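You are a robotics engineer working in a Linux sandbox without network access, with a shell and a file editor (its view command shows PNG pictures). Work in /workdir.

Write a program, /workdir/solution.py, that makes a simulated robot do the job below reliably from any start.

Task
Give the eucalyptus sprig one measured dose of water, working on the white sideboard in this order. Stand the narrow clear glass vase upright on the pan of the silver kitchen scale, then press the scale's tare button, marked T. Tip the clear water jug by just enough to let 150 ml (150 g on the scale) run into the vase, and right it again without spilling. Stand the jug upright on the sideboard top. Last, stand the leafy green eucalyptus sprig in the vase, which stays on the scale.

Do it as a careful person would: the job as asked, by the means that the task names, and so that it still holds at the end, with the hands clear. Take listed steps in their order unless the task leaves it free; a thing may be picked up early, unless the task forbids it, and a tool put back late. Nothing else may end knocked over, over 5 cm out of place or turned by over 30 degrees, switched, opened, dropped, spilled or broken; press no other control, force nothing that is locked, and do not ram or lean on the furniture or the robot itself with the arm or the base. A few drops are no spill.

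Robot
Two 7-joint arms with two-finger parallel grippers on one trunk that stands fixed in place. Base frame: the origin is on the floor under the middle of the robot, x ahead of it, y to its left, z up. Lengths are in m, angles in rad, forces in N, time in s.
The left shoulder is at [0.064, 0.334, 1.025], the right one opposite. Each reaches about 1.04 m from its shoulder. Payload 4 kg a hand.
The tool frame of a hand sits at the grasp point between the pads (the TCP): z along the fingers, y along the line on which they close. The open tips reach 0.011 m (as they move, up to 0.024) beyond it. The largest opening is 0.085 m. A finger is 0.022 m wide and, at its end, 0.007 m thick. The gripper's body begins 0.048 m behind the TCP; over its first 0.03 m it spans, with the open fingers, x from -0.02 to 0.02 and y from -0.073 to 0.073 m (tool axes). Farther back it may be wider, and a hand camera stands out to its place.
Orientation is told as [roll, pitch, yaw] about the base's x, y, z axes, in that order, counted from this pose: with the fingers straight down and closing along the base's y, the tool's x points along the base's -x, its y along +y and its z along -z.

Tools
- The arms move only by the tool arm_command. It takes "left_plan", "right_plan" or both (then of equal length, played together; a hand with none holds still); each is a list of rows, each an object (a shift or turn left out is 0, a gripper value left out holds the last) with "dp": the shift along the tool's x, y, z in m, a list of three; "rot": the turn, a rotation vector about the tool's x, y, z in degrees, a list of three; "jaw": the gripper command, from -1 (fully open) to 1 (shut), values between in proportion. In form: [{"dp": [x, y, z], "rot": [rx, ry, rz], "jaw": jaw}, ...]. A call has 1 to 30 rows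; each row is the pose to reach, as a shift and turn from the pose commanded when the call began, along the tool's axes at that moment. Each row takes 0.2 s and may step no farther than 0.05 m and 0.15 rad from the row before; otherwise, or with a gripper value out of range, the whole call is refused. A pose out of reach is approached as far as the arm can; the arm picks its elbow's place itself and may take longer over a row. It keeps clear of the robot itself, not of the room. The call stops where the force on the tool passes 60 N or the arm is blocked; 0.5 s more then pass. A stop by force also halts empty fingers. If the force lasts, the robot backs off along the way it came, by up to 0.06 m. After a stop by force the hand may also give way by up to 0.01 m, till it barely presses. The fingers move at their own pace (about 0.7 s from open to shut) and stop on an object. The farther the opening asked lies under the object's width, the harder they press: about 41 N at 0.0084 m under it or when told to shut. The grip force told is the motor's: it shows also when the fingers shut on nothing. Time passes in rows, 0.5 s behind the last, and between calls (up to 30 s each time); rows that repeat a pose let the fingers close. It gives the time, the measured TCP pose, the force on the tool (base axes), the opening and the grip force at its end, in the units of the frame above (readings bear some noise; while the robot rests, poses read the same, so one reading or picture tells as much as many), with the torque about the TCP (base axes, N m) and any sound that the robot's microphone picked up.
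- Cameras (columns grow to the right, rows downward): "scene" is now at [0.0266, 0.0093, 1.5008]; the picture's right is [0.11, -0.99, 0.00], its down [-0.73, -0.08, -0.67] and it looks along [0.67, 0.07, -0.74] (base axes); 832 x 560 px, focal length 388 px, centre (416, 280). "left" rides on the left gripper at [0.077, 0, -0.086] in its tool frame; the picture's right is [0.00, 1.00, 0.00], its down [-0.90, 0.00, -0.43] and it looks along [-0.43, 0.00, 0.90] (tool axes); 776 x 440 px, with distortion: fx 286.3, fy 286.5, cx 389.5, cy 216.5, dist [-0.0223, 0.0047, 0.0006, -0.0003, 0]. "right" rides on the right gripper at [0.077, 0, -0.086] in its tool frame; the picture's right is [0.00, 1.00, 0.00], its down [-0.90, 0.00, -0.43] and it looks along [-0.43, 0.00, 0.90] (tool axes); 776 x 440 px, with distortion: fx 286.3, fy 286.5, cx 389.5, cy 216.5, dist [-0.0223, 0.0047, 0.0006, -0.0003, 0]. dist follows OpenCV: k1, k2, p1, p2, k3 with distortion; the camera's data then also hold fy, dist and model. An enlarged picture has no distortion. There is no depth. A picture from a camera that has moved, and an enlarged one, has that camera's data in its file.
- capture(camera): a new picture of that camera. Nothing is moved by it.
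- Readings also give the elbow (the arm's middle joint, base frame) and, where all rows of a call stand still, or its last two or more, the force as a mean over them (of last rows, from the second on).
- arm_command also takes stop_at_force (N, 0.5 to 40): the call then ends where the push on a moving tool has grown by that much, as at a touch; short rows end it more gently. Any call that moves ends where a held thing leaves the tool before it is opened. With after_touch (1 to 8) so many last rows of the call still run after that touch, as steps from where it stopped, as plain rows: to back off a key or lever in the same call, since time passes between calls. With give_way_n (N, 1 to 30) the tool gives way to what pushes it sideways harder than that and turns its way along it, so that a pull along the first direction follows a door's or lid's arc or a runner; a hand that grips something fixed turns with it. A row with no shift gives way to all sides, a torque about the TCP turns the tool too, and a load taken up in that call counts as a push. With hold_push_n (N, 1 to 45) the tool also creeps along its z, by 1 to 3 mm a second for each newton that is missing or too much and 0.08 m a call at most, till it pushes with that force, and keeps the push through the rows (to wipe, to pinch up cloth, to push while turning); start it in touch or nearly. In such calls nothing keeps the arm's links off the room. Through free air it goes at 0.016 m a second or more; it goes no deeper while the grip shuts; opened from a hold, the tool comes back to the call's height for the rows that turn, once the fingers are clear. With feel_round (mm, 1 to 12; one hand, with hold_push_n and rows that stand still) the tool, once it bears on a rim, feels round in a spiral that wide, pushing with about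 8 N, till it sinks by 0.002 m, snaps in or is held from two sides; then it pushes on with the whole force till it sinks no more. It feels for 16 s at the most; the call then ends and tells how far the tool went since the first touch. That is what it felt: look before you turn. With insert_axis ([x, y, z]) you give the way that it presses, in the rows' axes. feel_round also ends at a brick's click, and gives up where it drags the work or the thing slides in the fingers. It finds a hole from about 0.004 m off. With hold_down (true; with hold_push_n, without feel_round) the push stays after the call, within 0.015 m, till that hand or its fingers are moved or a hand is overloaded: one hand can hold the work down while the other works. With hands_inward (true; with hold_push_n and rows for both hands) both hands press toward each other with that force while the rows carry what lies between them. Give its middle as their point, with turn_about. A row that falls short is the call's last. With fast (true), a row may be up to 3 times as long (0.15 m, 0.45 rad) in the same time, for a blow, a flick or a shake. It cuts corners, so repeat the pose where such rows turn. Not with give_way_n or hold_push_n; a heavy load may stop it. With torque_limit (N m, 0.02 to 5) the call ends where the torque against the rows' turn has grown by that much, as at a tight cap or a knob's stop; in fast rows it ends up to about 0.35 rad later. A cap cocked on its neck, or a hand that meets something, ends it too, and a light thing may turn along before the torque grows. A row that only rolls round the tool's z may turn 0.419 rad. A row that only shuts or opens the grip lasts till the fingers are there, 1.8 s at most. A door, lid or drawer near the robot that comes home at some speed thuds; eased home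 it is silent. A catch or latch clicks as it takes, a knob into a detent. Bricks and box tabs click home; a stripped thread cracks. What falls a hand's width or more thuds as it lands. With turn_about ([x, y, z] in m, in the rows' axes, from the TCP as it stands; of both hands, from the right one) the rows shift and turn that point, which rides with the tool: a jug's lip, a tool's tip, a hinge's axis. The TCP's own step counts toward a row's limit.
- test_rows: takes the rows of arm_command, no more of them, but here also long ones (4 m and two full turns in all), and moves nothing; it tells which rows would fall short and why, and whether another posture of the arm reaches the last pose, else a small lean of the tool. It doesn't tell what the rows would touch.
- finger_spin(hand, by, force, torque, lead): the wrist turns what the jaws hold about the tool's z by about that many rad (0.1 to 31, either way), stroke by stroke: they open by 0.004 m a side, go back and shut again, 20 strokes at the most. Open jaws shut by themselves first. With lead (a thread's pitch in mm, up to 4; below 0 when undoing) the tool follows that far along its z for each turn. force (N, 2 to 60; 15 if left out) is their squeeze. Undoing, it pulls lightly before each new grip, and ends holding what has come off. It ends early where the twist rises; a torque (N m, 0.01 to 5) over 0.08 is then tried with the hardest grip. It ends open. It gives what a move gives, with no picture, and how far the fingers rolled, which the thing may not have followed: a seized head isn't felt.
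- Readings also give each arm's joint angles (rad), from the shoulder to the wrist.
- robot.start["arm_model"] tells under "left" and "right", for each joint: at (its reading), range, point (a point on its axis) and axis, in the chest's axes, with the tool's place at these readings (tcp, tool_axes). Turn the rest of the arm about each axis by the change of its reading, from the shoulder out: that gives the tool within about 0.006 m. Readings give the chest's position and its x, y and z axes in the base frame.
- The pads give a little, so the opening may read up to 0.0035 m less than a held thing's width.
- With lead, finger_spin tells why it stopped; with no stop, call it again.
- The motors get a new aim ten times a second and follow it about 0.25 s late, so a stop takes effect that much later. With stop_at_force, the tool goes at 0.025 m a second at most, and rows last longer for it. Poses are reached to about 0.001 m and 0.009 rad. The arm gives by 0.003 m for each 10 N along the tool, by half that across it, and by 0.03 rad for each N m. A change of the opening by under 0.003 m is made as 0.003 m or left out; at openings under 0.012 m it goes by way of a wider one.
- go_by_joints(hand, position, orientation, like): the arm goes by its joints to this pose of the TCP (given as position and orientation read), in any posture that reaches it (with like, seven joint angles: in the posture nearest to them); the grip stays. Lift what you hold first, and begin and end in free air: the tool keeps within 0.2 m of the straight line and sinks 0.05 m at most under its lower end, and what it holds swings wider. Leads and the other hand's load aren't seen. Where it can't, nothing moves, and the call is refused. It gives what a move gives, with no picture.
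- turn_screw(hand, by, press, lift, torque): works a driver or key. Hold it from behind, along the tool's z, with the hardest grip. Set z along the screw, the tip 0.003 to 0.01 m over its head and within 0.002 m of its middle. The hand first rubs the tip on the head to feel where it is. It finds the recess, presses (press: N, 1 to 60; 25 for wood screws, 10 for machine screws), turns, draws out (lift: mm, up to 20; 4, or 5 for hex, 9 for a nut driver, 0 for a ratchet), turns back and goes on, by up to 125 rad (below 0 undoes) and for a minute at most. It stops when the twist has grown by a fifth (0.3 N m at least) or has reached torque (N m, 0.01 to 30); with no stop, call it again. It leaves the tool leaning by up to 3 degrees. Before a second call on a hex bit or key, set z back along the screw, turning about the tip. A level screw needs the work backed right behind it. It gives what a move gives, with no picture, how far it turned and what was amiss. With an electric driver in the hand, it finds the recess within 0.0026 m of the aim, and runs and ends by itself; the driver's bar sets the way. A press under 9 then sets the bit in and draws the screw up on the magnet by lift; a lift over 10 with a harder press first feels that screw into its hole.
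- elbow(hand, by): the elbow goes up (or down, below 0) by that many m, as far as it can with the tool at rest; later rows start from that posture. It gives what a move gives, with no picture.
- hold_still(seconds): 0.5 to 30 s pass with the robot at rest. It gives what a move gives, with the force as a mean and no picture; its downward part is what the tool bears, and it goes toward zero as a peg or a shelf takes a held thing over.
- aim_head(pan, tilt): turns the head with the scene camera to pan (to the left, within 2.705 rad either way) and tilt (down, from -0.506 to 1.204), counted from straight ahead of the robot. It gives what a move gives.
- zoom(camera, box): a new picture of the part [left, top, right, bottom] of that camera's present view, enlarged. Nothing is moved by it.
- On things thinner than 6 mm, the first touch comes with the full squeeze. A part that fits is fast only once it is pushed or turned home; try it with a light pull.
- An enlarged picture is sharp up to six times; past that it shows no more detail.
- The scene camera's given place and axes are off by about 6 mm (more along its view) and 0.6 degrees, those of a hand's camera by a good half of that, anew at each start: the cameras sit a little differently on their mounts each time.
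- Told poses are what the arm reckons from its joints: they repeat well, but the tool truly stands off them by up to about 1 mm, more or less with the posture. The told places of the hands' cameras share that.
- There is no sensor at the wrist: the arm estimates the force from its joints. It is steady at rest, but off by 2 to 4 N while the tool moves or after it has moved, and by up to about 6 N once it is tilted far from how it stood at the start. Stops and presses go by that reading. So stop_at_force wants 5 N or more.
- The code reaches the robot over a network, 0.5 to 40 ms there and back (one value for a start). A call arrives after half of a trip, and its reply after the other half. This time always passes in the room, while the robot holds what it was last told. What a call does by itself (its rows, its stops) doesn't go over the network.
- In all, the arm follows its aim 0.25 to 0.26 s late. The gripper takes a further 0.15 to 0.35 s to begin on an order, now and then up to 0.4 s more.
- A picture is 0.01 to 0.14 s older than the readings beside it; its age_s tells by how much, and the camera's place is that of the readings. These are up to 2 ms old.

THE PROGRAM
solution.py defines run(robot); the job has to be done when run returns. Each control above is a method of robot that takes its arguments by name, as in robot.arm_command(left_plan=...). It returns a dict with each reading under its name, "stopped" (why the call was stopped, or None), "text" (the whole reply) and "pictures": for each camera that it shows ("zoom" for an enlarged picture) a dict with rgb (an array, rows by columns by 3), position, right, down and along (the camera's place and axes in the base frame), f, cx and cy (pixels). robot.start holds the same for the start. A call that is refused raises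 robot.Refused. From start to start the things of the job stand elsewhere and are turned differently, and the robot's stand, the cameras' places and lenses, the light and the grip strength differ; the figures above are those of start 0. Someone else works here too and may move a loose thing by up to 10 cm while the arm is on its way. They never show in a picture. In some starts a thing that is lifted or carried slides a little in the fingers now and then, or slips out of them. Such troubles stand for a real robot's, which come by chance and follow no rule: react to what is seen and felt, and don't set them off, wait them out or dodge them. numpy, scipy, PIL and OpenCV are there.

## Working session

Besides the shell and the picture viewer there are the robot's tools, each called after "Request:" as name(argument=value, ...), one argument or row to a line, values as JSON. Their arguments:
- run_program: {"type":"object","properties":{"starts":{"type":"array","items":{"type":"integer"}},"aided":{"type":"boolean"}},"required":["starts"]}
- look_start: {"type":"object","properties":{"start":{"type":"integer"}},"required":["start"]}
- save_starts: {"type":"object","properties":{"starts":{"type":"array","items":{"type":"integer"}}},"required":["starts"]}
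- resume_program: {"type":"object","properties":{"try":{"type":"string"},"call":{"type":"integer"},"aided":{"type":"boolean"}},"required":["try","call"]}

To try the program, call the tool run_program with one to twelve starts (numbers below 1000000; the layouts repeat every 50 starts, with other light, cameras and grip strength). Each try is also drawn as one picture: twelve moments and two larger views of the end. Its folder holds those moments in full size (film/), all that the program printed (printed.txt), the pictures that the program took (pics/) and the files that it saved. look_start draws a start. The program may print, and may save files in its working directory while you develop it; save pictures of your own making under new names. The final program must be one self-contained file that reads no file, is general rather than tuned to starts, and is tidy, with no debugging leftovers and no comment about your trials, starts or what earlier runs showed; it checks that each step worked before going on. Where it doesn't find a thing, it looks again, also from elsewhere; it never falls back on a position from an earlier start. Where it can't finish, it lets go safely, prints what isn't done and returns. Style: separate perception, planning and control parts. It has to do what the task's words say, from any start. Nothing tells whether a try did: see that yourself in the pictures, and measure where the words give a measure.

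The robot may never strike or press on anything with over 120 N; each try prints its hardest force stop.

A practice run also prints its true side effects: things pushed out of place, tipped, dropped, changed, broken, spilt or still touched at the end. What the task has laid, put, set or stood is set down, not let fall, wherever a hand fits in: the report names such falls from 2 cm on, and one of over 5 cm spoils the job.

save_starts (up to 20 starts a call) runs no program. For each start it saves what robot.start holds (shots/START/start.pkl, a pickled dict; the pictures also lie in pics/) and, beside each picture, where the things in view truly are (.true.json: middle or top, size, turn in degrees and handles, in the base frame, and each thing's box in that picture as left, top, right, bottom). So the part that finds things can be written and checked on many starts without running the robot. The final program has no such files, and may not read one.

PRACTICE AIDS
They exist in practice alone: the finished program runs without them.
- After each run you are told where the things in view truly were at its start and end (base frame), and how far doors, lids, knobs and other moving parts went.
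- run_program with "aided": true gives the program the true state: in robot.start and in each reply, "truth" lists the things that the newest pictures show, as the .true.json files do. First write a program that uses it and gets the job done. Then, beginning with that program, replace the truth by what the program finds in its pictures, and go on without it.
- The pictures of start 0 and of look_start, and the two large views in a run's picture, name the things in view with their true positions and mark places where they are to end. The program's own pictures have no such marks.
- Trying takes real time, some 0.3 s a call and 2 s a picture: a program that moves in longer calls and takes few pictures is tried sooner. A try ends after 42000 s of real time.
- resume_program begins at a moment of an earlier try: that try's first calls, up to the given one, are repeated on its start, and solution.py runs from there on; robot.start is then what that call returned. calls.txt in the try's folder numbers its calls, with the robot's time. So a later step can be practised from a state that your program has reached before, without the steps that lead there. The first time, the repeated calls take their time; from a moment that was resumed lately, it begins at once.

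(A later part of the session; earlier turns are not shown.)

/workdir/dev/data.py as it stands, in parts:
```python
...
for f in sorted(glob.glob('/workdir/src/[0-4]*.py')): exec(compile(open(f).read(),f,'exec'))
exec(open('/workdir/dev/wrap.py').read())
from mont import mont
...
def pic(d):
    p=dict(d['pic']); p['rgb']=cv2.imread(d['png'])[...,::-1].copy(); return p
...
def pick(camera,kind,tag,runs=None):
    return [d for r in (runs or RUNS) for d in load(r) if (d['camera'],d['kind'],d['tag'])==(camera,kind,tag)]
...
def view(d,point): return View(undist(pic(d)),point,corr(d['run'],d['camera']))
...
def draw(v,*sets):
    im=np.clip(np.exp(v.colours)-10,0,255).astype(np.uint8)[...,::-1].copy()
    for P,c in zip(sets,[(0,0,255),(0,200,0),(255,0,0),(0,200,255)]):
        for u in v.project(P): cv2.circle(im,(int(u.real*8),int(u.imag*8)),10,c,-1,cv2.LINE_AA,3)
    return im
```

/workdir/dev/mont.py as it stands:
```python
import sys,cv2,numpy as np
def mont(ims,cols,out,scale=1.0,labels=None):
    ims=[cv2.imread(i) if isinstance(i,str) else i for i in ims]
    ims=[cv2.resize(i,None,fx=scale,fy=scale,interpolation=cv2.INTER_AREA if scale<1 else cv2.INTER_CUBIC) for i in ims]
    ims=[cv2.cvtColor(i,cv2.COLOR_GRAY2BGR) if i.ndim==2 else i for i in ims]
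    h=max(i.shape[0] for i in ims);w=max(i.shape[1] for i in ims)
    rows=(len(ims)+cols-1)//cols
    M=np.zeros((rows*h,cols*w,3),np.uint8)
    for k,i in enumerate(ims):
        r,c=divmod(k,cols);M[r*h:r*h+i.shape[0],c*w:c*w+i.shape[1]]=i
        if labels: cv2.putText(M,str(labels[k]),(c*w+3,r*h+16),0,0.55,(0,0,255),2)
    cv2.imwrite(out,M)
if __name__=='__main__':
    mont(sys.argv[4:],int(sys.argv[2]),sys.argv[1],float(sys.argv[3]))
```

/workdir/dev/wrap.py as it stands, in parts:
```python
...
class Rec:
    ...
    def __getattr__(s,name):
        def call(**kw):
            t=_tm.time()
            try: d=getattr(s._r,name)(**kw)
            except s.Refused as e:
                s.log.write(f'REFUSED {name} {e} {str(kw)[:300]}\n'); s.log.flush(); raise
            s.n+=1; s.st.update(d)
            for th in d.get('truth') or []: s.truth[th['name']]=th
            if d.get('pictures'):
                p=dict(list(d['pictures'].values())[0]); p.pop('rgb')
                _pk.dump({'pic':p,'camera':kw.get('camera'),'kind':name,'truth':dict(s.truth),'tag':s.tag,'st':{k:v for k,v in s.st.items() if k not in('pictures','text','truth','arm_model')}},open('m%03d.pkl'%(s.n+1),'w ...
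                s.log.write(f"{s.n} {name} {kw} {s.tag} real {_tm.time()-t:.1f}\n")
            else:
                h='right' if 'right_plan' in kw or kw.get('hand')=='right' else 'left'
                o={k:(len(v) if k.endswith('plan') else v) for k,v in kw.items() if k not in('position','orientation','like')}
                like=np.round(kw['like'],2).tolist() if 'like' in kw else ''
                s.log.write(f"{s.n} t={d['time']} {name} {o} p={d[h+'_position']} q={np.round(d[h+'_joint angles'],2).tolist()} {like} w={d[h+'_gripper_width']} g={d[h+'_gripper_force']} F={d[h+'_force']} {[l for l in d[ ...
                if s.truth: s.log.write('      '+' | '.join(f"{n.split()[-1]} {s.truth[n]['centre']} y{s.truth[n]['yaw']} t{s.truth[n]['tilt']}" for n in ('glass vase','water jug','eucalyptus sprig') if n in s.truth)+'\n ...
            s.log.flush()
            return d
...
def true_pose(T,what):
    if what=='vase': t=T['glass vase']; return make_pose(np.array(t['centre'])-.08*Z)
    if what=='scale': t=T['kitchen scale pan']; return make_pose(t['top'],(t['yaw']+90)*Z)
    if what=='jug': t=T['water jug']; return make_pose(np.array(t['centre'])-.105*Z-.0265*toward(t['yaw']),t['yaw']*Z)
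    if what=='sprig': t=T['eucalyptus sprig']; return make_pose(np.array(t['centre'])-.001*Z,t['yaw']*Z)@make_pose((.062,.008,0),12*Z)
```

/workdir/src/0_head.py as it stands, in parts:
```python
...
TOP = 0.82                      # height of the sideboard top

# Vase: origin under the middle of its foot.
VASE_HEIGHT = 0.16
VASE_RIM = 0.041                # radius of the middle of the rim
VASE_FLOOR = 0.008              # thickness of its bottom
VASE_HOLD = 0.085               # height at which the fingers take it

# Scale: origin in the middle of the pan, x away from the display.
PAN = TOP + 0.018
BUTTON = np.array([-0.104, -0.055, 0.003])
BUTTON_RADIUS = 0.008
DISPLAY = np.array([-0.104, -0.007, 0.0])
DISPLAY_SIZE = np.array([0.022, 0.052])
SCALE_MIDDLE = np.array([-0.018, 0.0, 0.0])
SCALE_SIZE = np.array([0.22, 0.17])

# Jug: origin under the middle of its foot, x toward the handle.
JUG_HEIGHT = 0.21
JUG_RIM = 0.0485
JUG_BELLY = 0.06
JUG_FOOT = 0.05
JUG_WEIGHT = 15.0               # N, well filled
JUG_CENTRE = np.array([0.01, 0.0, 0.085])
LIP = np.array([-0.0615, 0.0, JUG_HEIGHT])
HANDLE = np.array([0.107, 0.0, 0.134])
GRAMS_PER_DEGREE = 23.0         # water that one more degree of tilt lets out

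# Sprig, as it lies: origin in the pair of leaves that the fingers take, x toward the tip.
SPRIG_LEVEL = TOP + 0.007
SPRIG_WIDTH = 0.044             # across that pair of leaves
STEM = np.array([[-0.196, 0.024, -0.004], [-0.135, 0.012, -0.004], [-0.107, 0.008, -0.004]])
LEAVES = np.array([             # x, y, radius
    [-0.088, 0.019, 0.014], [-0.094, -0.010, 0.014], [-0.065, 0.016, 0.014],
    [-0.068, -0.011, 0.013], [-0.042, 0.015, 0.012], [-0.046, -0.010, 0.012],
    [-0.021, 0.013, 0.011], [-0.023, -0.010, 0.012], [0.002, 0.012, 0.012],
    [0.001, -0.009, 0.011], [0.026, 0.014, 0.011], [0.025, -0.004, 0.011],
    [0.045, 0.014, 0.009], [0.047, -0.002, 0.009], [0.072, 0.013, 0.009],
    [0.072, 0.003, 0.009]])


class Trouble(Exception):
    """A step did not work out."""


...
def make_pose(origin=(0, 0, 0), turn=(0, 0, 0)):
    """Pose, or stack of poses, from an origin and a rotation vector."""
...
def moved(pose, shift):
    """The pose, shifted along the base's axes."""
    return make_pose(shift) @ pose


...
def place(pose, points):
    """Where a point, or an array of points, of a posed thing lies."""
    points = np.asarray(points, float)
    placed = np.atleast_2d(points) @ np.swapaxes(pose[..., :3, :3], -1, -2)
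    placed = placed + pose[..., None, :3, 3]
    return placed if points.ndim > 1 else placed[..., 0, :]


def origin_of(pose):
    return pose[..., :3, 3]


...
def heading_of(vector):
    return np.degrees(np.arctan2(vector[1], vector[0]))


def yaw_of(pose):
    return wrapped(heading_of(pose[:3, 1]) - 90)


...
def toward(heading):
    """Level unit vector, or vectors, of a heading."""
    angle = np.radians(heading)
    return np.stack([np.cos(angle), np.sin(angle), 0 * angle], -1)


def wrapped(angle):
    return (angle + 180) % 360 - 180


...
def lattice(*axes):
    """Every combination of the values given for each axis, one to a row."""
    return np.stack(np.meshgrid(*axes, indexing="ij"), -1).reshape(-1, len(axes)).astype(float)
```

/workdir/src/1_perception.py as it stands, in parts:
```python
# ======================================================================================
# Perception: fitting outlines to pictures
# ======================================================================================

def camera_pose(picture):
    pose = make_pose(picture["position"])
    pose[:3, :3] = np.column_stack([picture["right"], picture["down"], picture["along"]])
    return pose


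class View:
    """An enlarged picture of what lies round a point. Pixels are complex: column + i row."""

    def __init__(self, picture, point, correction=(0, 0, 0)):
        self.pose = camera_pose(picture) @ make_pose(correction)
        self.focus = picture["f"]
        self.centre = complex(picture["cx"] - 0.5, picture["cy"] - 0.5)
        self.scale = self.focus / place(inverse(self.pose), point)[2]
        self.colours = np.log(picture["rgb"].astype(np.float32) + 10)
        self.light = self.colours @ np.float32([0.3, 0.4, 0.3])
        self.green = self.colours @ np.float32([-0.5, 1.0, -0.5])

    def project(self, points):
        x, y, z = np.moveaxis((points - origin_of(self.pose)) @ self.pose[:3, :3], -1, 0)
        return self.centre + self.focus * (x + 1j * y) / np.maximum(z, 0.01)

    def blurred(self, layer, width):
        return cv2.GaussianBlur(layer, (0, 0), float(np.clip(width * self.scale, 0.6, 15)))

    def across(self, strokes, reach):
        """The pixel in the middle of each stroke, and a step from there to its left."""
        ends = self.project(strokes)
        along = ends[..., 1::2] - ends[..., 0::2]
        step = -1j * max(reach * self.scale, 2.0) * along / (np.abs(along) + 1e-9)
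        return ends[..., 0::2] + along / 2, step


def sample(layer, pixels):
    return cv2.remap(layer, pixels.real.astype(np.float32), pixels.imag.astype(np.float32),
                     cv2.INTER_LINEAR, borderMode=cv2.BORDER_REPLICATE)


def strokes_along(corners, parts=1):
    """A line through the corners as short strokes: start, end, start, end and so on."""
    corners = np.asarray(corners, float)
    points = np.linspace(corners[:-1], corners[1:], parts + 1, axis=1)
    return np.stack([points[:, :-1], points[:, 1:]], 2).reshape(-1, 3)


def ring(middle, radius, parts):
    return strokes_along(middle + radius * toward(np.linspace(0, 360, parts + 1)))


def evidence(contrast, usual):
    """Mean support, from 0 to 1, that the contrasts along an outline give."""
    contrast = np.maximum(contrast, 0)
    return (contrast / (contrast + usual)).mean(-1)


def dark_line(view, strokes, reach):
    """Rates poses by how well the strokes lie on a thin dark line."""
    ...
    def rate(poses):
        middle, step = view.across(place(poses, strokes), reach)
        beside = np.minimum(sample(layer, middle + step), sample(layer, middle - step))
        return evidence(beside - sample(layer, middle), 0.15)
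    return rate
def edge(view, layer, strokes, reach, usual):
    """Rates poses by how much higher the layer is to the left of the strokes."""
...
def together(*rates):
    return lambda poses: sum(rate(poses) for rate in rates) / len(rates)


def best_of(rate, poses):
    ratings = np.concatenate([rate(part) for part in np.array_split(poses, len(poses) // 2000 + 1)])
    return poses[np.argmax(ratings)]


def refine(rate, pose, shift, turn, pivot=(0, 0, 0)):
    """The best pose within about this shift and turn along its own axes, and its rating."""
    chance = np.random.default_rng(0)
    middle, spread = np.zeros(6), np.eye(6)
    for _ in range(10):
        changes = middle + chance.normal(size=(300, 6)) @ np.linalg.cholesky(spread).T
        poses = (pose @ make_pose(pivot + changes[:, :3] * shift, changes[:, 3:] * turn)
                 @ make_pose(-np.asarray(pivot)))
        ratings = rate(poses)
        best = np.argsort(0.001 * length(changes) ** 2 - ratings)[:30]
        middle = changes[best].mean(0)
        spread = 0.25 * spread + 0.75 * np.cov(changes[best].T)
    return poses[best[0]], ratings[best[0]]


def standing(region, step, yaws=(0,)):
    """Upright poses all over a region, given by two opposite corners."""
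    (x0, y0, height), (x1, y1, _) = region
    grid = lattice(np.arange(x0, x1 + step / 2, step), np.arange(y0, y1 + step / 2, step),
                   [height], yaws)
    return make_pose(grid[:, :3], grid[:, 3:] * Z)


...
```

View /workdir/dev/v/a.png

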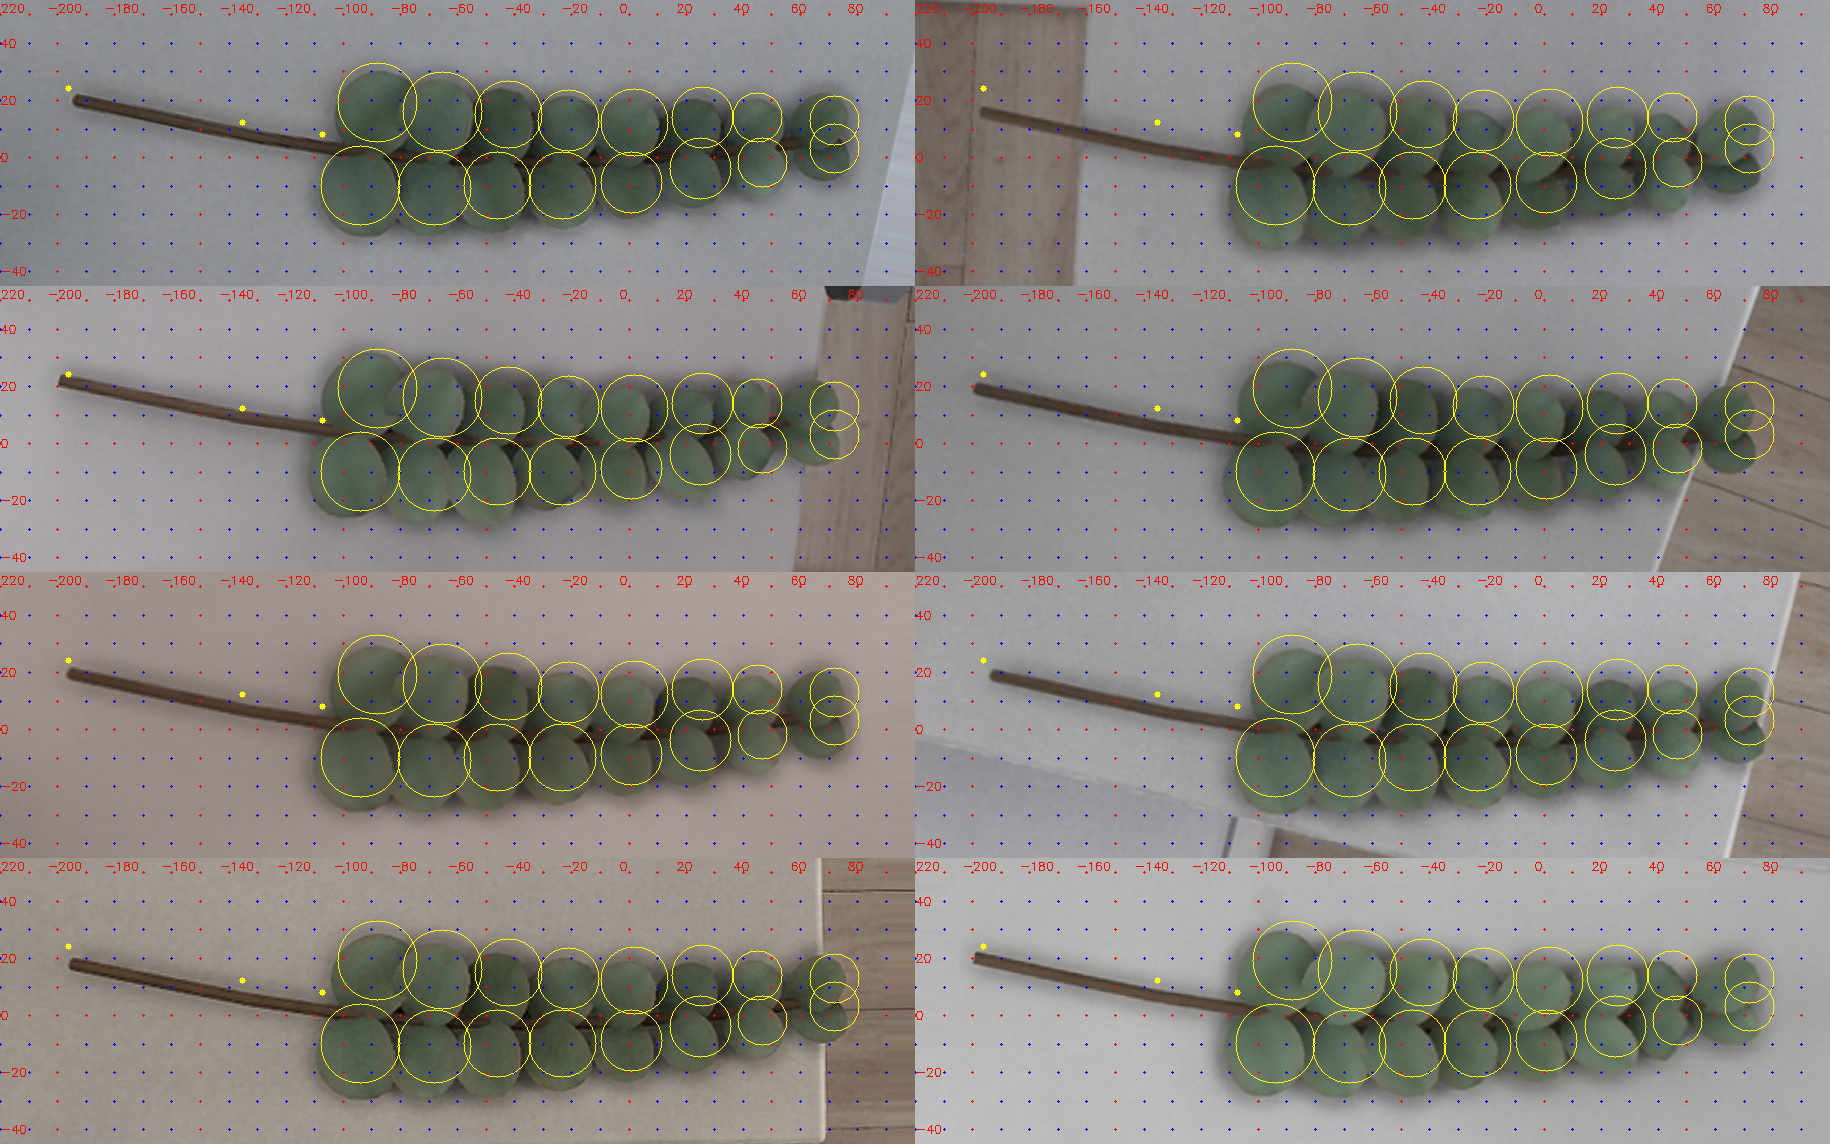

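```bash
cd /workdir; python3 - <<'EOF'
import re
s=open('src/0_head.py').read()
a=s.index('# Vase: origin'); b=s.index('class Trouble')
s=s[:a]+'''# Vase: origin under the middle of its foot.
VASE_HEIGHT = 0.16
VASE_RIM = 0.0417               # radius of the middle of the rim
VASE_FLOOR = 0.008              # thickness of its bottom
VASE_HOLD = 0.085               # height at which the fingers take it

# Scale: origin in the middle of the pan, x away from the display.
PAN = TOP + 0.018
BUTTON = np.array([-0.104, -0.055, 0.003])
BUTTON_RADIUS = 0.009
DISPLAY = np.array([-0.104, 0.0, 0.0])
DISPLAY_SIZE = np.array([0.024, 0.06, 0.0])
SCALE_MIDDLE = np.array([-0.018, 0.0, 0.0])
SCALE_SIZE = np.array([0.22, 0.17, 0.0])

# Jug: origin under the middle of its foot, x toward the handle.
JUG_HEIGHT = 0.21
JUG_RIM = 0.0485
JUG_BELLY = 0.06
JUG_FOOT = 0.05
JUG_WEIGHT = 15.0               # N, well filled
JUG_CENTRE = np.array([0.01, 0.0, 0.085])
LIP = np.array([-0.0615, 0.0, JUG_HEIGHT])
SPOUT_SPREAD = 24.0             # the angle round the rim over which the spout fades out
HANDLE = np.array([0.105, 0.0, 0.134])
GRAMS_PER_DEGREE = 23.0         # water that one more degree of tilt lets out

# Sprig, as it lies: origin in the pair of leaves that the fingers take, x toward the tip.
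SPRIG_LEVEL = TOP + 0.007
SPRIG_WIDTH = 0.044             # across that pair of leaves
STEM = np.array([[-197, 21, -3], [-135, 8, -3], [-110, 4, -3]]) / 1000
LEAVES = np.array([             # their outline
    [-100, 22, 0], [-108, -12, 0], [-94, -27, 0], [-70, -26, 0], [-47, -25, 0], [-23, -23, 0],
    [0, -21, 0], [24, -17, 0], [45, -12, 0], [68, -7, 0], [76, 10, 0], [68, 22, 0], [45, 20, 0],
    [25, 21, 0], [2, 21, 0], [-21, 21, 0], [-43, 24, 0], [-65, 27, 0], [-88, 30, 0],
    [-100, 22, 0]]) / 1000


'''+s[b:]
open('src/0_head.py','w').write(s)
s=open('dev/wrap.py').read()
s=s.replace(".0265*toward",".0235*toward").replace("make_pose((.062,.008,0),12*Z)","make_pose((.0624,.006,0),12*Z)")
open('dev/wrap.py','w').write(s)
s=open('src/1_perception.py').read()
a=s.index('def best_of'); b=s.index('def refine')
s=s[:a]+'''def best_of(rate, poses, count=1):
    ratings = [rate(part) for part in np.array_split(poses, len(poses) // 2000 + 1)]
    return poses[np.argsort(-np.concatenate(ratings))[:count]].squeeze()


'''+s[b:]
s=s[:s.index('def standing')]
s+='''# ======================================================================================
# Perception: the things
# ======================================================================================

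def box(middle, size):
    """The eight corners of a box."""
    return middle + lattice(*[(-0.5, 0.5)] * 3) * size


def jug_rim():
    angles = np.linspace(-180, 180, 61)
    radii = JUG_RIM - (LIP[0] + JUG_RIM) * np.exp(-(angles / SPOUT_SPREAD) ** 2)
    return strokes_along((JUG_HEIGHT - 0.001) * Z - radii[:, None] * toward(angles))


class Shape:
    """How a thing is found: first by a mark that looks alike at any turn, then as a whole."""
    name = None
    mark = np.zeros(3)
    bounds = None               # what a close look has to show
    turns = make_pose(turn=np.arange(0, 360, 6)[:, None] * Z)
    candidates = 40
    least = 0.3                 # rating under which the thing counts as not seen

    def rate_mark(self, view):
        raise NotImplementedError

    def rate(self, view, reach):
        raise NotImplementedError

    def find(self, view, region, step=0.004):
        """The pose of the thing if its origin stands in this level region, else None."""
        low, high = region.min(0), region.max(0)
        spots = lattice(*map(np.arange, low, high + step / 2, [step] * 3))
        spots = best_of(self.rate_mark(view), make_pose(spots), self.candidates)
        turns = make_pose(self.mark) @ self.turns @ make_pose(-self.mark)
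        pose = best_of(self.rate(view, 0.006), (spots[:, None] @ turns).reshape(-1, 4, 4))
        for reach in (0.005, 0.003):
            pose, rating = refine(self.rate(view, reach), pose, reach / 2,
                                  600 * reach * Z * (len(turns) > 1), self.mark)
        self.rating = rating
        return moved(pose, (low[2] - pose[2, 3]) * Z) if rating > self.least else None


class Vase(Shape):
    name = "vase"
    mark = (VASE_HEIGHT - 0.001) * Z
    bounds = box(mark, (0.09, 0.09, 0))
    turns = make_pose()[None]

    def rate_mark(self, view):
        return dark_line(view, ring(self.mark, VASE_RIM, 24), 0.006)

    def rate(self, view, reach):
        return dark_line(view, ring(self.mark, VASE_RIM, 48), reach)


class Jug(Shape):
    name = "jug"
    mark = (JUG_HEIGHT - 0.001) * Z
    bounds = box(mark, (0.13, 0.13, 0))
    least = 0.35

    def rate_mark(self, view):
        return dark_line(view, ring(self.mark, JUG_RIM, 24), 0.006)

    def rate(self, view, reach):
        return dark_line(view, jug_rim(), reach)


class Scale(Shape):
    name = "scale"
    mark = BUTTON * (1, 1, 0.5)
    bounds = box(DISPLAY - 0.017 * Y, (0.03, 0.1, 0))
    candidates = 150

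    def rate_mark(self, view):
        return edge(view, -view.light, ring(self.mark, BUTTON_RADIUS, 12), 0.002, 0.5)

    def rate(self, view, reach):
        frame = strokes_along(box(DISPLAY, DISPLAY_SIZE)[[0, 4, 6, 2, 0]], 8)
        return together(edge(view, -view.light, ring(self.mark, BUTTON_RADIUS, 16), reach / 4, 0.4),
                        edge(view, view.green, frame, reach / 4, 0.04))


class Sprig(Shape):
    name = "sprig"
    bounds = box(-0.06 * X, (0.28, 0.07, 0))
    turns = np.vstack([Shape.turns, Shape.turns @ make_pose(turn=180 * X)])
    candidates = 600

    def rate_mark(self, view):
        green = view.blurred(view.green, 0.005)
        beside = ring(self.mark, 0.05, 6)[::2]
        return lambda poses: np.median(
            sample(green, view.project(place(poses, [self.mark])))
            - sample(green, view.project(place(poses, beside))), axis=-1)

    def rate(self, view, reach):
        outline = strokes_along(LEAVES, 2)
        return together(edge(view, view.green, outline, reach, 0.08),
                        edge(view, -view.light, outline, reach, 0.4),
                        dark_line(view, strokes_along(STEM, 5), 1.5 * reach))


VASE, JUG, SCALE, SPRIG = Vase(), Jug(), Scale(), Sprig()


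'''
open('src/1_perception.py','w').write(s)
EOF
cat > dev/t_find.py <<'EOF'
exec(open('/workdir/dev/data.py').read())
np.set_printoptions(suppress=True,precision=0,linewidth=200)
def test(shape,cam,kind,tag,size):
    R=[]; t=time.time(); N=[]
    for d in pick(cam,kind,tag):
        T=true_pose(d['truth'],shape.name); lv={'scale':PAN,'sprig':SPRIG_LEVEL}.get(shape.name,TOP)
        c=np.array([.78,.05,lv]) if size>.5 else np.array([*(T[:2,3]+(.011,-.007)),lv])
        v=view(d,c+shape.mark); b=shape.find(v,box(c,(min(size,.56),size,0)))
        R.append([*(origin_of(b)-origin_of(T))[:2]*1000,wrapped(heading_of(b[:3,0])-yaw_of(T)) if shape is not VASE else 0,shape.rating*100*np.sign(b[2,2])] if b is not None else [999,999,0,shape.rating*100])
        if size>.5:
            p=pic(d); m=np.zeros(p['rgb'].shape[:2],np.uint8); u=v.project(place(T,box(shape.bounds.mean(0),np.ptp(shape.bounds,axis=0)+.04))); cv2.fillConvexPoly(m,cv2.convexHull(np.c_[u.real,u.imag].astype(np.int32)),1)
            p['rgb']=cv2.inpaint(p['rgb'],m,3,cv2.INPAINT_TELEA); shape.find(View(p,c+shape.mark),box(c,(.56,size,0))); N.append(shape.rating*100)
    print(shape.name,cam,kind,tag,'%.2fs'%((time.time()-t)/len(R))); print(np.array(R).T)
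    if N: print('absent',np.array(N))
for s in (VASE,JUG,SCALE,SPRIG):
    if s.name not in sys.argv: continue
    test(s,'scene','zoom','wide',1.1)
    test(s,'right' if s in(VASE,SCALE) else 'left','zoom',s.name,.08)
    test(s,'right' if s in(VASE,SCALE) else 'left','capture',s.name,.26)
EOF
python3 dev/t_find.py vase jug scale sprig
```

```text
vase scene zoom wide 0.33s
[[ -2. -12.  13.   3.   9.   7.  13.   3.   5.   5.   7.   7.   6.   6.]
 [-12.   2. -18.  -5.   2.  -3. -12.  -2.  -6.  -6.  11. -10.  -3.  -7.]
 [  0.   0.   0.   0.   0.   0.   0.   0.   0.   0.   0.   0.   0.   0.]
 [ 45.  76.  50.  48.  72.  53.  59.  67.  57.  50.  44.  60.  64.  67.]]
absent [23. 18. 20. 16. 25. 19. 22. 20. 21. 20. 20. 26. 22. 24.]
vase right zoom vase 0.13s
[[-0. -1.  0. -0. -1.  1.  8.  1. -1.  0. -1. -1.  1.]
 [-2. -1. -2. -0. -1. -1.  2. -2. -0. -1. -2. -2. -2.]
 [ 0.  0.  0.  0.  0.  0.  0.  0.  0.  0.  0.  0.  0.]
 [57. 61. 60. 49. 60. 65. 66. 50. 57. 52. 49. 62. 58.]]
vase right capture vase 0.08s
[[-0. -1.  0.  0. -1.  1. 12.  2. -0.  0. -1. -1.  1.]
 [-2. -1. -2. -0. -1. -1.  2. -2. -0. -2. -2. -2. -2.]
 [ 0.  0.  0.  0.  0.  0.  0.  0.  0.  0.  0.  0.  0.]
 [57. 55. 58. 47. 58. 58. 65. 48. 55. 49. 48. 60. 55.]]
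jug scene zoom wide 0.35s
[[ -6. -18.  16.  -1.  -1.   1.   2.  -1.  -4.  -2.   4.  -2.   4.  -2.]
 [-12.   2. -17.  -2.   9.   0. -11.  -1.  -2.  -9.  12.  -9.  -4. -12.]
 [ -2.  -1.   0.   1.   2.  -3.  -0.  -0.  -3.  -3.   0.   5.  -2.   0.]
 [ 64.  70.  58.  70.  74.  61.  77.  66.  66.  64.  62.  72.  70.  66.]]
absent [ 9. 20. 19. 18. 28. 18. 26. 19. 12. 12. 12. 19. 18. 12.]
jug left zoom jug 0.14s
[[-1. -1. -1.  0. -0. -1. -1. -1. -1. -1. -1.  0. -0.]
 [-1.  0. -1. -0.  0.  0. -1. -0.  1. -1.  0.  0. -1.]
 [-1. -1. -1. -1.  0. -3. -0.  2. -3.  0.  1. -0. -0.]
 [81. 70. 72. 78. 78. 69. 81. 76. 77. 78. 74. 75. 77.]]
jug left capture jug 0.09s
[[ -1.  -1.  -1.   0.  -0.  -0.  -0.  -1.  -1.  -0.  -1.  -1.  -0.]
 [ -1.   1.  -1.  -0.   0.   0.  -1.   0.   1.  -1.   0.  -1.  -1.]
 [ -1.   0.  -1.  -1.   0.  -2.  -0.   2.  -2.   0.   1. 136.  -0.]
 [ 78.  67.  66.  76.  75.  66.  80.  73.  74.  74.  70.  56.  74.]]
scale scene zoom wide 0.32s
[[-11. -20.  15.   4.   4.   6.  15.   3.   1.   0.   4.   2.   4.  -1.]
 [-14.   5. -21.  -4.   1.  -3. -15.  -4.  -5.  -9.  11. -11.  -6. -11.]
 [ -2.  -1.  -3.  -1.  -1.  -2.  -2.  -2.  -1.  -2.  -2.  -2.  -3.  -2.]
 [ 63.  63.  62.  64.  65.  61.  65.  64.  64.  63.  62.  65.  64.  63.]]
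absent [40. 42. 40. 45. 47. 44. 43. 41. 40. 44. 41. 46. 43. 47.]
scale right zoom scale 0.12s
[[-1. -2.  1. -1. -3. -0. -2. -2. -3. -1.  0. -1.  0.]
 [-2. -1. -4. -1. -2. -3. -1. -2. -0. -3. -3. -3. -3.]
 [-0. -0. -0. -0. -0. -0. -0. -1.  0. -0. -1. -0. -1.]
 [57. 57. 56. 57. 56. 56. 57. 57. 57. 57. 57. 56. 56.]]
scale right capture scale 0.11s
[[-1. -2.  2. -0. -2.  1. -1. -1. -2. -1.  1. -1.  1.]
 [-1.  0. -2. -0.  0. -2.  1. -1.  1. -2. -1. -2. -2.]
 [ 0.  0.  0.  0.  0.  0.  0. -0.  1.  0. -0.  0. -0.]
 [61. 62. 61. 62. 61. 62. 61. 63. 62. 62. 63. 61. 60.]]
sprig scene zoom wide 1.45s
[[-14. -20.  17.   7.  -2.   6.  12.  -6.   3.   3.   6.   4.   5.  -0.]
 [-17.   6. -17.   3.   6.   3. -11.  -3.   1. -11.  13. -10.  -4. -13.]
 [ -1.  -1.  -1.  -1.  -0.  -1.   0.   0.  -1.  -2.  -1.  -1.  -1.  -1.]
 [ 54.  51.  50.  54.  55.  52.  53.  54.  54.  51.  51.  56.  54.  54.]]
absent [24. 17. 24. 17. 29. 33. 17. 20. 17. 29. 18. 20. 20. 29.]
sprig left zoom sprig 0.54s
[[-0. -4. -2.  3.  1. -0.  1. -4.  1.  2.  1.  2.  1.]
 [-2.  2. -5.  2.  0.  1.  0. -0.  2. -3.  0.  0.  0.]
 [-0. -0. -0. -0. -0. -1.  0. -1. -0. -1. -0. -0. -0.]
 [56. 53. 53. 55. 55. 55. 55. 54. 54. 53. 54. 54. 55.]]
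sprig left capture sprig 0.71s
[[ 0. -3. -2.  3.  1. -0.  1. -3.  1.  2.  1.  2.  1.]
 [-2.  2. -5.  2.  0.  1. -0. -0.  2. -2.  0.  0.  0.]
 [-0. -0. -0. -0. -0. -1.  0. -0. -0. -1. -0. -0. -0.]
 [55. 52. 52. 54. 54. 54. 55. 54. 54. 51. 53. 53. 54.]]
```

```bash
cd /workdir; cat > /tmp/a.py <<'EOF'
exec(open('/workdir/dev/data.py').read())
ims=[]
d=pick('right','capture','vase')[6]; T=true_pose(d['truth'],'vase'); v=view(d,place(T,VASE.mark)); b=VASE.find(v,box(origin_of(T),(.1,.1,0))); ims.append(draw(v,place(b,ring(VASE.mark,VASE_RIM,48)),place(T,ring(VASE.mark,VASE_RIM,48)))); print(d['truth']['glass vase'])
d=pick('left','capture','jug')[11]; T=true_pose(d['truth'],'jug'); v=view(d,place(T,JUG.mark)); b=JUG.find(v,box(origin_of(T)+(.011,-.007,0),(.26,.26,0))); ims.append(draw(v,place(b,jug_rim()),place(T,jug_rim())))
for d in pick('scene','zoom','wide')[3:5]:
    shape=SCALE; T=true_pose(d['truth'],'scale'); c=np.array([.78,.05,PAN]); v=view(d,c)
    p=pic(d); m=np.zeros(p['rgb'].shape[:2],np.uint8); u=v.project(place(T,box(shape.bounds.mean(0),np.ptp(shape.bounds,axis=0)+.04))); cv2.fillConvexPoly(m,cv2.convexHull(np.c_[u.real,u.imag].astype(np.int32)),1)
    p['rgb']=cv2.inpaint(p['rgb'],m,3,cv2.INPAINT_TELEA); v=View(p,c+shape.mark); b=shape.find(v,box(c,(.56,1.1,0))); ims.append(draw(v,place(b,ring(SCALE.mark,.009,8)),place(b,box(DISPLAY,DISPLAY_SIZE))))
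mont(ims,2,'dev/v/a.png')
EOF
python3 /tmp/a.py | cut -c1-200
```

```text
{'name': 'glass vase', 'centre': [0.603, -0.2, 0.9], 'size': [0.085, 0.085, 0.16], 'yaw': -25.0, 'tilt': 0, 'foot_top_z': [0.82, 0.98]}
```

View /workdir/dev/v/a.png

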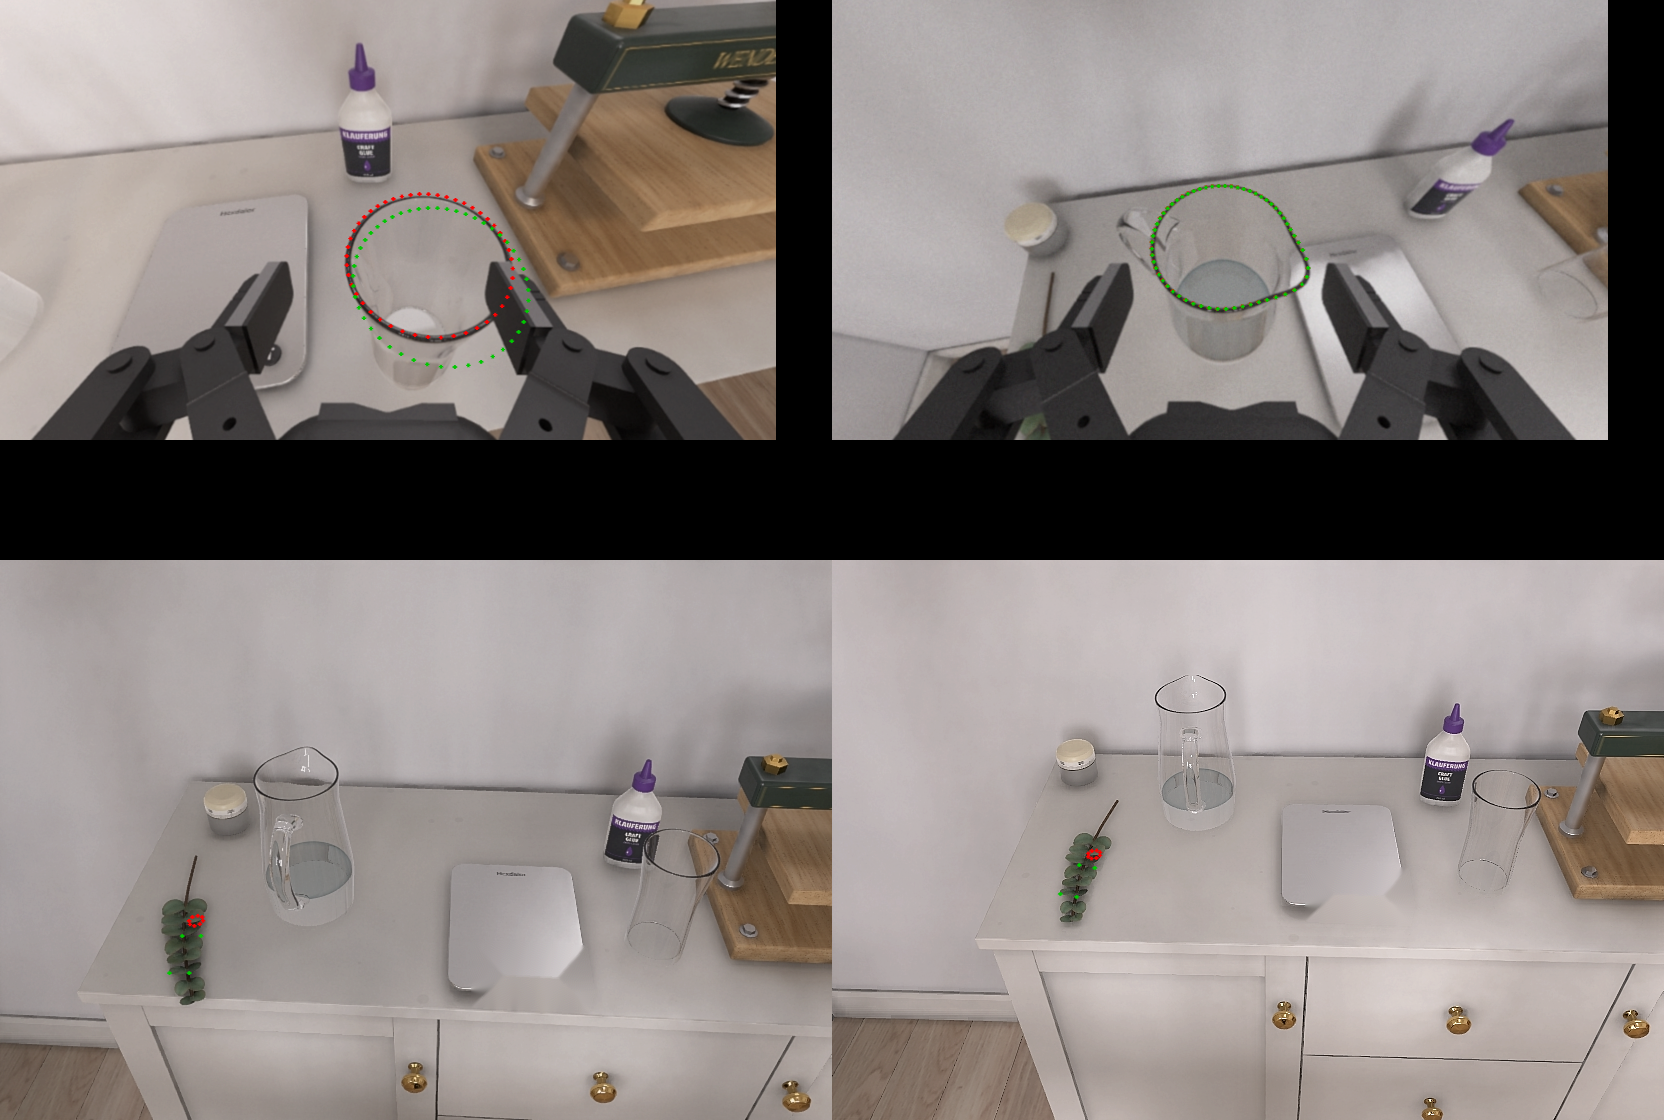

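```bash
cd /workdir; python3 - <<'EOF'
s=open('src/1_perception.py').read()
s=s.replace('''    """Mean support, from 0 to 1, that the contrasts along an outline give."""
    contrast = np.maximum(contrast, 0)
    return (contrast / (contrast + usual)).mean(-1)''','''    """Mean support, 1 at the most, that the contrasts along an outline give."""
    return (contrast / (np.abs(contrast) + usual)).mean(-1)''')
s=s.replace("return evidence(beside - sample(layer, middle), 0.15)","return evidence(np.maximum(beside - sample(layer, middle), 0), 0.15)")
a=s.index("        pose = best_of(self.rate(view, 0.006)"); b=s.index("        self.rating = rating")
s=s[:a]+'''        for reach in (0.006, 0.003):
            rate = self.rate(view, reach)
            pose = best_of(rate, (spots[:, None] @ turns).reshape(-1, 4, 4))
            pose, rating = refine(rate, pose, reach / 2, 600 * reach * Z * (len(turns) > 1),
                                  self.mark)
            spots = make_pose(place(pose, self.mark) - self.mark + lattice(FINE, FINE, [0]))
'''+s[b:]
s=s.replace("def box(middle, size):","FINE = np.linspace(-0.002, 0.002, 5)\n\n\ndef box(middle, size):")
s=s.replace("mark = BUTTON * (1, 1, 0.5)","mark = BUTTON * (1, 1, 0.2)")
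s=s.replace("16), reach / 4, 0.4)","16), reach / 3, 0.4)").replace("frame, reach / 4, 0.04","frame, reach / 3, 0.04")
open('src/1_perception.py','w').write(s)
EOF
python3 dev/t_find.py vase jug scale sprig | grep -v "^\[\[\|^ \[ *0\.  *0\.  *0\.  *0\."
```

```text
vase scene zoom wide 0.35s
 [-12.   2. -18.  -5.   2.  -3. -12.  -2.  -5.  -7.  11.  -9.  -3.  -7.]
 [ 45.  76.  50.  48.  72.  53.  58.  67.  56.  51.  44.  60.  64.  70.]]
absent [23. 18. 20. 16. 25. 19. 22. 20. 21. 20. 20. 26. 22. 24.]
vase right zoom vase 0.14s
 [-2. -1. -2. -0. -1. -1.  2. -2. -0. -2. -2. -2. -2.]
 [57. 61. 60. 49. 60. 65. 66. 50. 57. 52. 49. 62. 58.]]
vase right capture vase 0.07s
 [-2. -1. -2. -0. -1. -1.  2. -2. -0. -1. -2. -2. -2.]
 [57. 55. 58. 47. 58. 58. 65. 48. 55. 48. 48. 60. 55.]]
jug scene zoom wide 0.36s
 [-12.   2. -17.  -2.   9.   0. -10.  -1.  -2.  -9.  12.  -9.  -4. -12.]
 [ -2.  -1.   1.   1.   1.  -3.  -1.  -1.  -3.  -3.   1.   5.  -2.  -0.]
 [ 65.  70.  58.  70.  74.  61.  77.  66.  66.  64.  62.  72.  70.  66.]]
absent [ 9. 20. 19. 18. 29. 20. 29. 19. 12. 12. 12. 19. 18. 12.]
jug left zoom jug 0.17s
 [-1.  0. -1. -0.  0.  0. -1. -0.  1. -1.  0.  0. -1.]
 [-1. -1. -1. -1.  0. -2. -0.  2. -3.  0.  1. -0. -0.]
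 [81. 70. 72. 78. 78. 69. 81. 76. 77. 78. 74. 75. 77.]]
jug left capture jug 0.11s
 [-1.  1. -1. -0.  0. -0. -1.  0.  1. -1.  0.  0. -1.]
 [-1.  0. -1. -1.  0. 21. -0.  2. -2.  0.  1.  0. -0.]
 [78. 67. 66. 76. 75. 54. 80. 73. 74. 74. 70. 69. 74.]]
scale scene zoom wide 0.33s
 [-12.   5. -19.  -3.   6.  -2. -13.  -2.  -4.  -7.  13.  -9.  -4.  -9.]
 [ -0.  -0.  -1.  -0.   2.  -1.  -1.  -1.  -1.  -1.  -1.  -1.  -1.  -1.]
 [ 62.  63.  61.  63.  64.  61.  64.  64.  63.  62.  62.  65.  63.  62.]]
absent [40. 44. 40. 45. 43. 41. 40. 38. 40. 41. 40. 45. 43. 40.]
scale right zoom scale 0.12s
 [-1. -0. -3. -1. -1. -2.  0. -2.  1. -2. -2. -2. -3.]
 [ 0.  0. -0.  0. -0.  0. -0. -0.  0. -0. -0. -0. -0.]
 [57. 57. 57. 57. 57. 56. 57. 57. 57. 57. 57. 57. 57.]]
scale right capture scale 0.11s
 [-1.  1. -2. -0.  0. -1.  1. -0.  1. -2. -1. -2. -2.]
 [ 0.  1.  0.  0.  1.  0.  0.  0.  1.  0.  0.  0.  0.]
 [60. 61. 60. 61. 60. 61. 60. 62. 60. 61. 61. 60. 59.]]
sprig scene zoom wide 1.46s
 [-17.   7. -18.   4.   6.   3. -12.  -2.   2. -10.  14.  -9.  -5. -13.]
 [ -1.  -1.  -1.  -1.  -0.  -1.   0.   0.  -1.  -2.  -1.  -1.  -1.  -1.]
 [ 54.  51.  50.  54.  55.  52.  54.  54.  54.  51.  51.  55.  54.  54.]]
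absent [22. 23. 23. 17. 28. 32. 18.  8. 13. 29. 14. 17. 28. 28.]
sprig left zoom sprig 0.52s
 [-1.  2. -5.  2.  0.  2. -0.  0.  3. -2. -0.  0.  0.]
 [-0. -0. -0. -1. -1. -1.  0. -0. -0. -1. -0. -0. -0.]
 [56. 53. 53. 55. 55. 55. 55. 54. 54. 53. 54. 54. 55.]]
sprig left capture sprig 0.69s
 [-1.  2. -5.  2.  0.  1. -0.  0.  3. -2. -0.  0.  0.]
 [-0. -0. -0. -1. -0. -1.  0. -0. -1. -1.  0. -0. -0.]
 [55. 52. 52. 54. 54. 54. 55. 54. 53. 51. 53. 53. 54.]]
```

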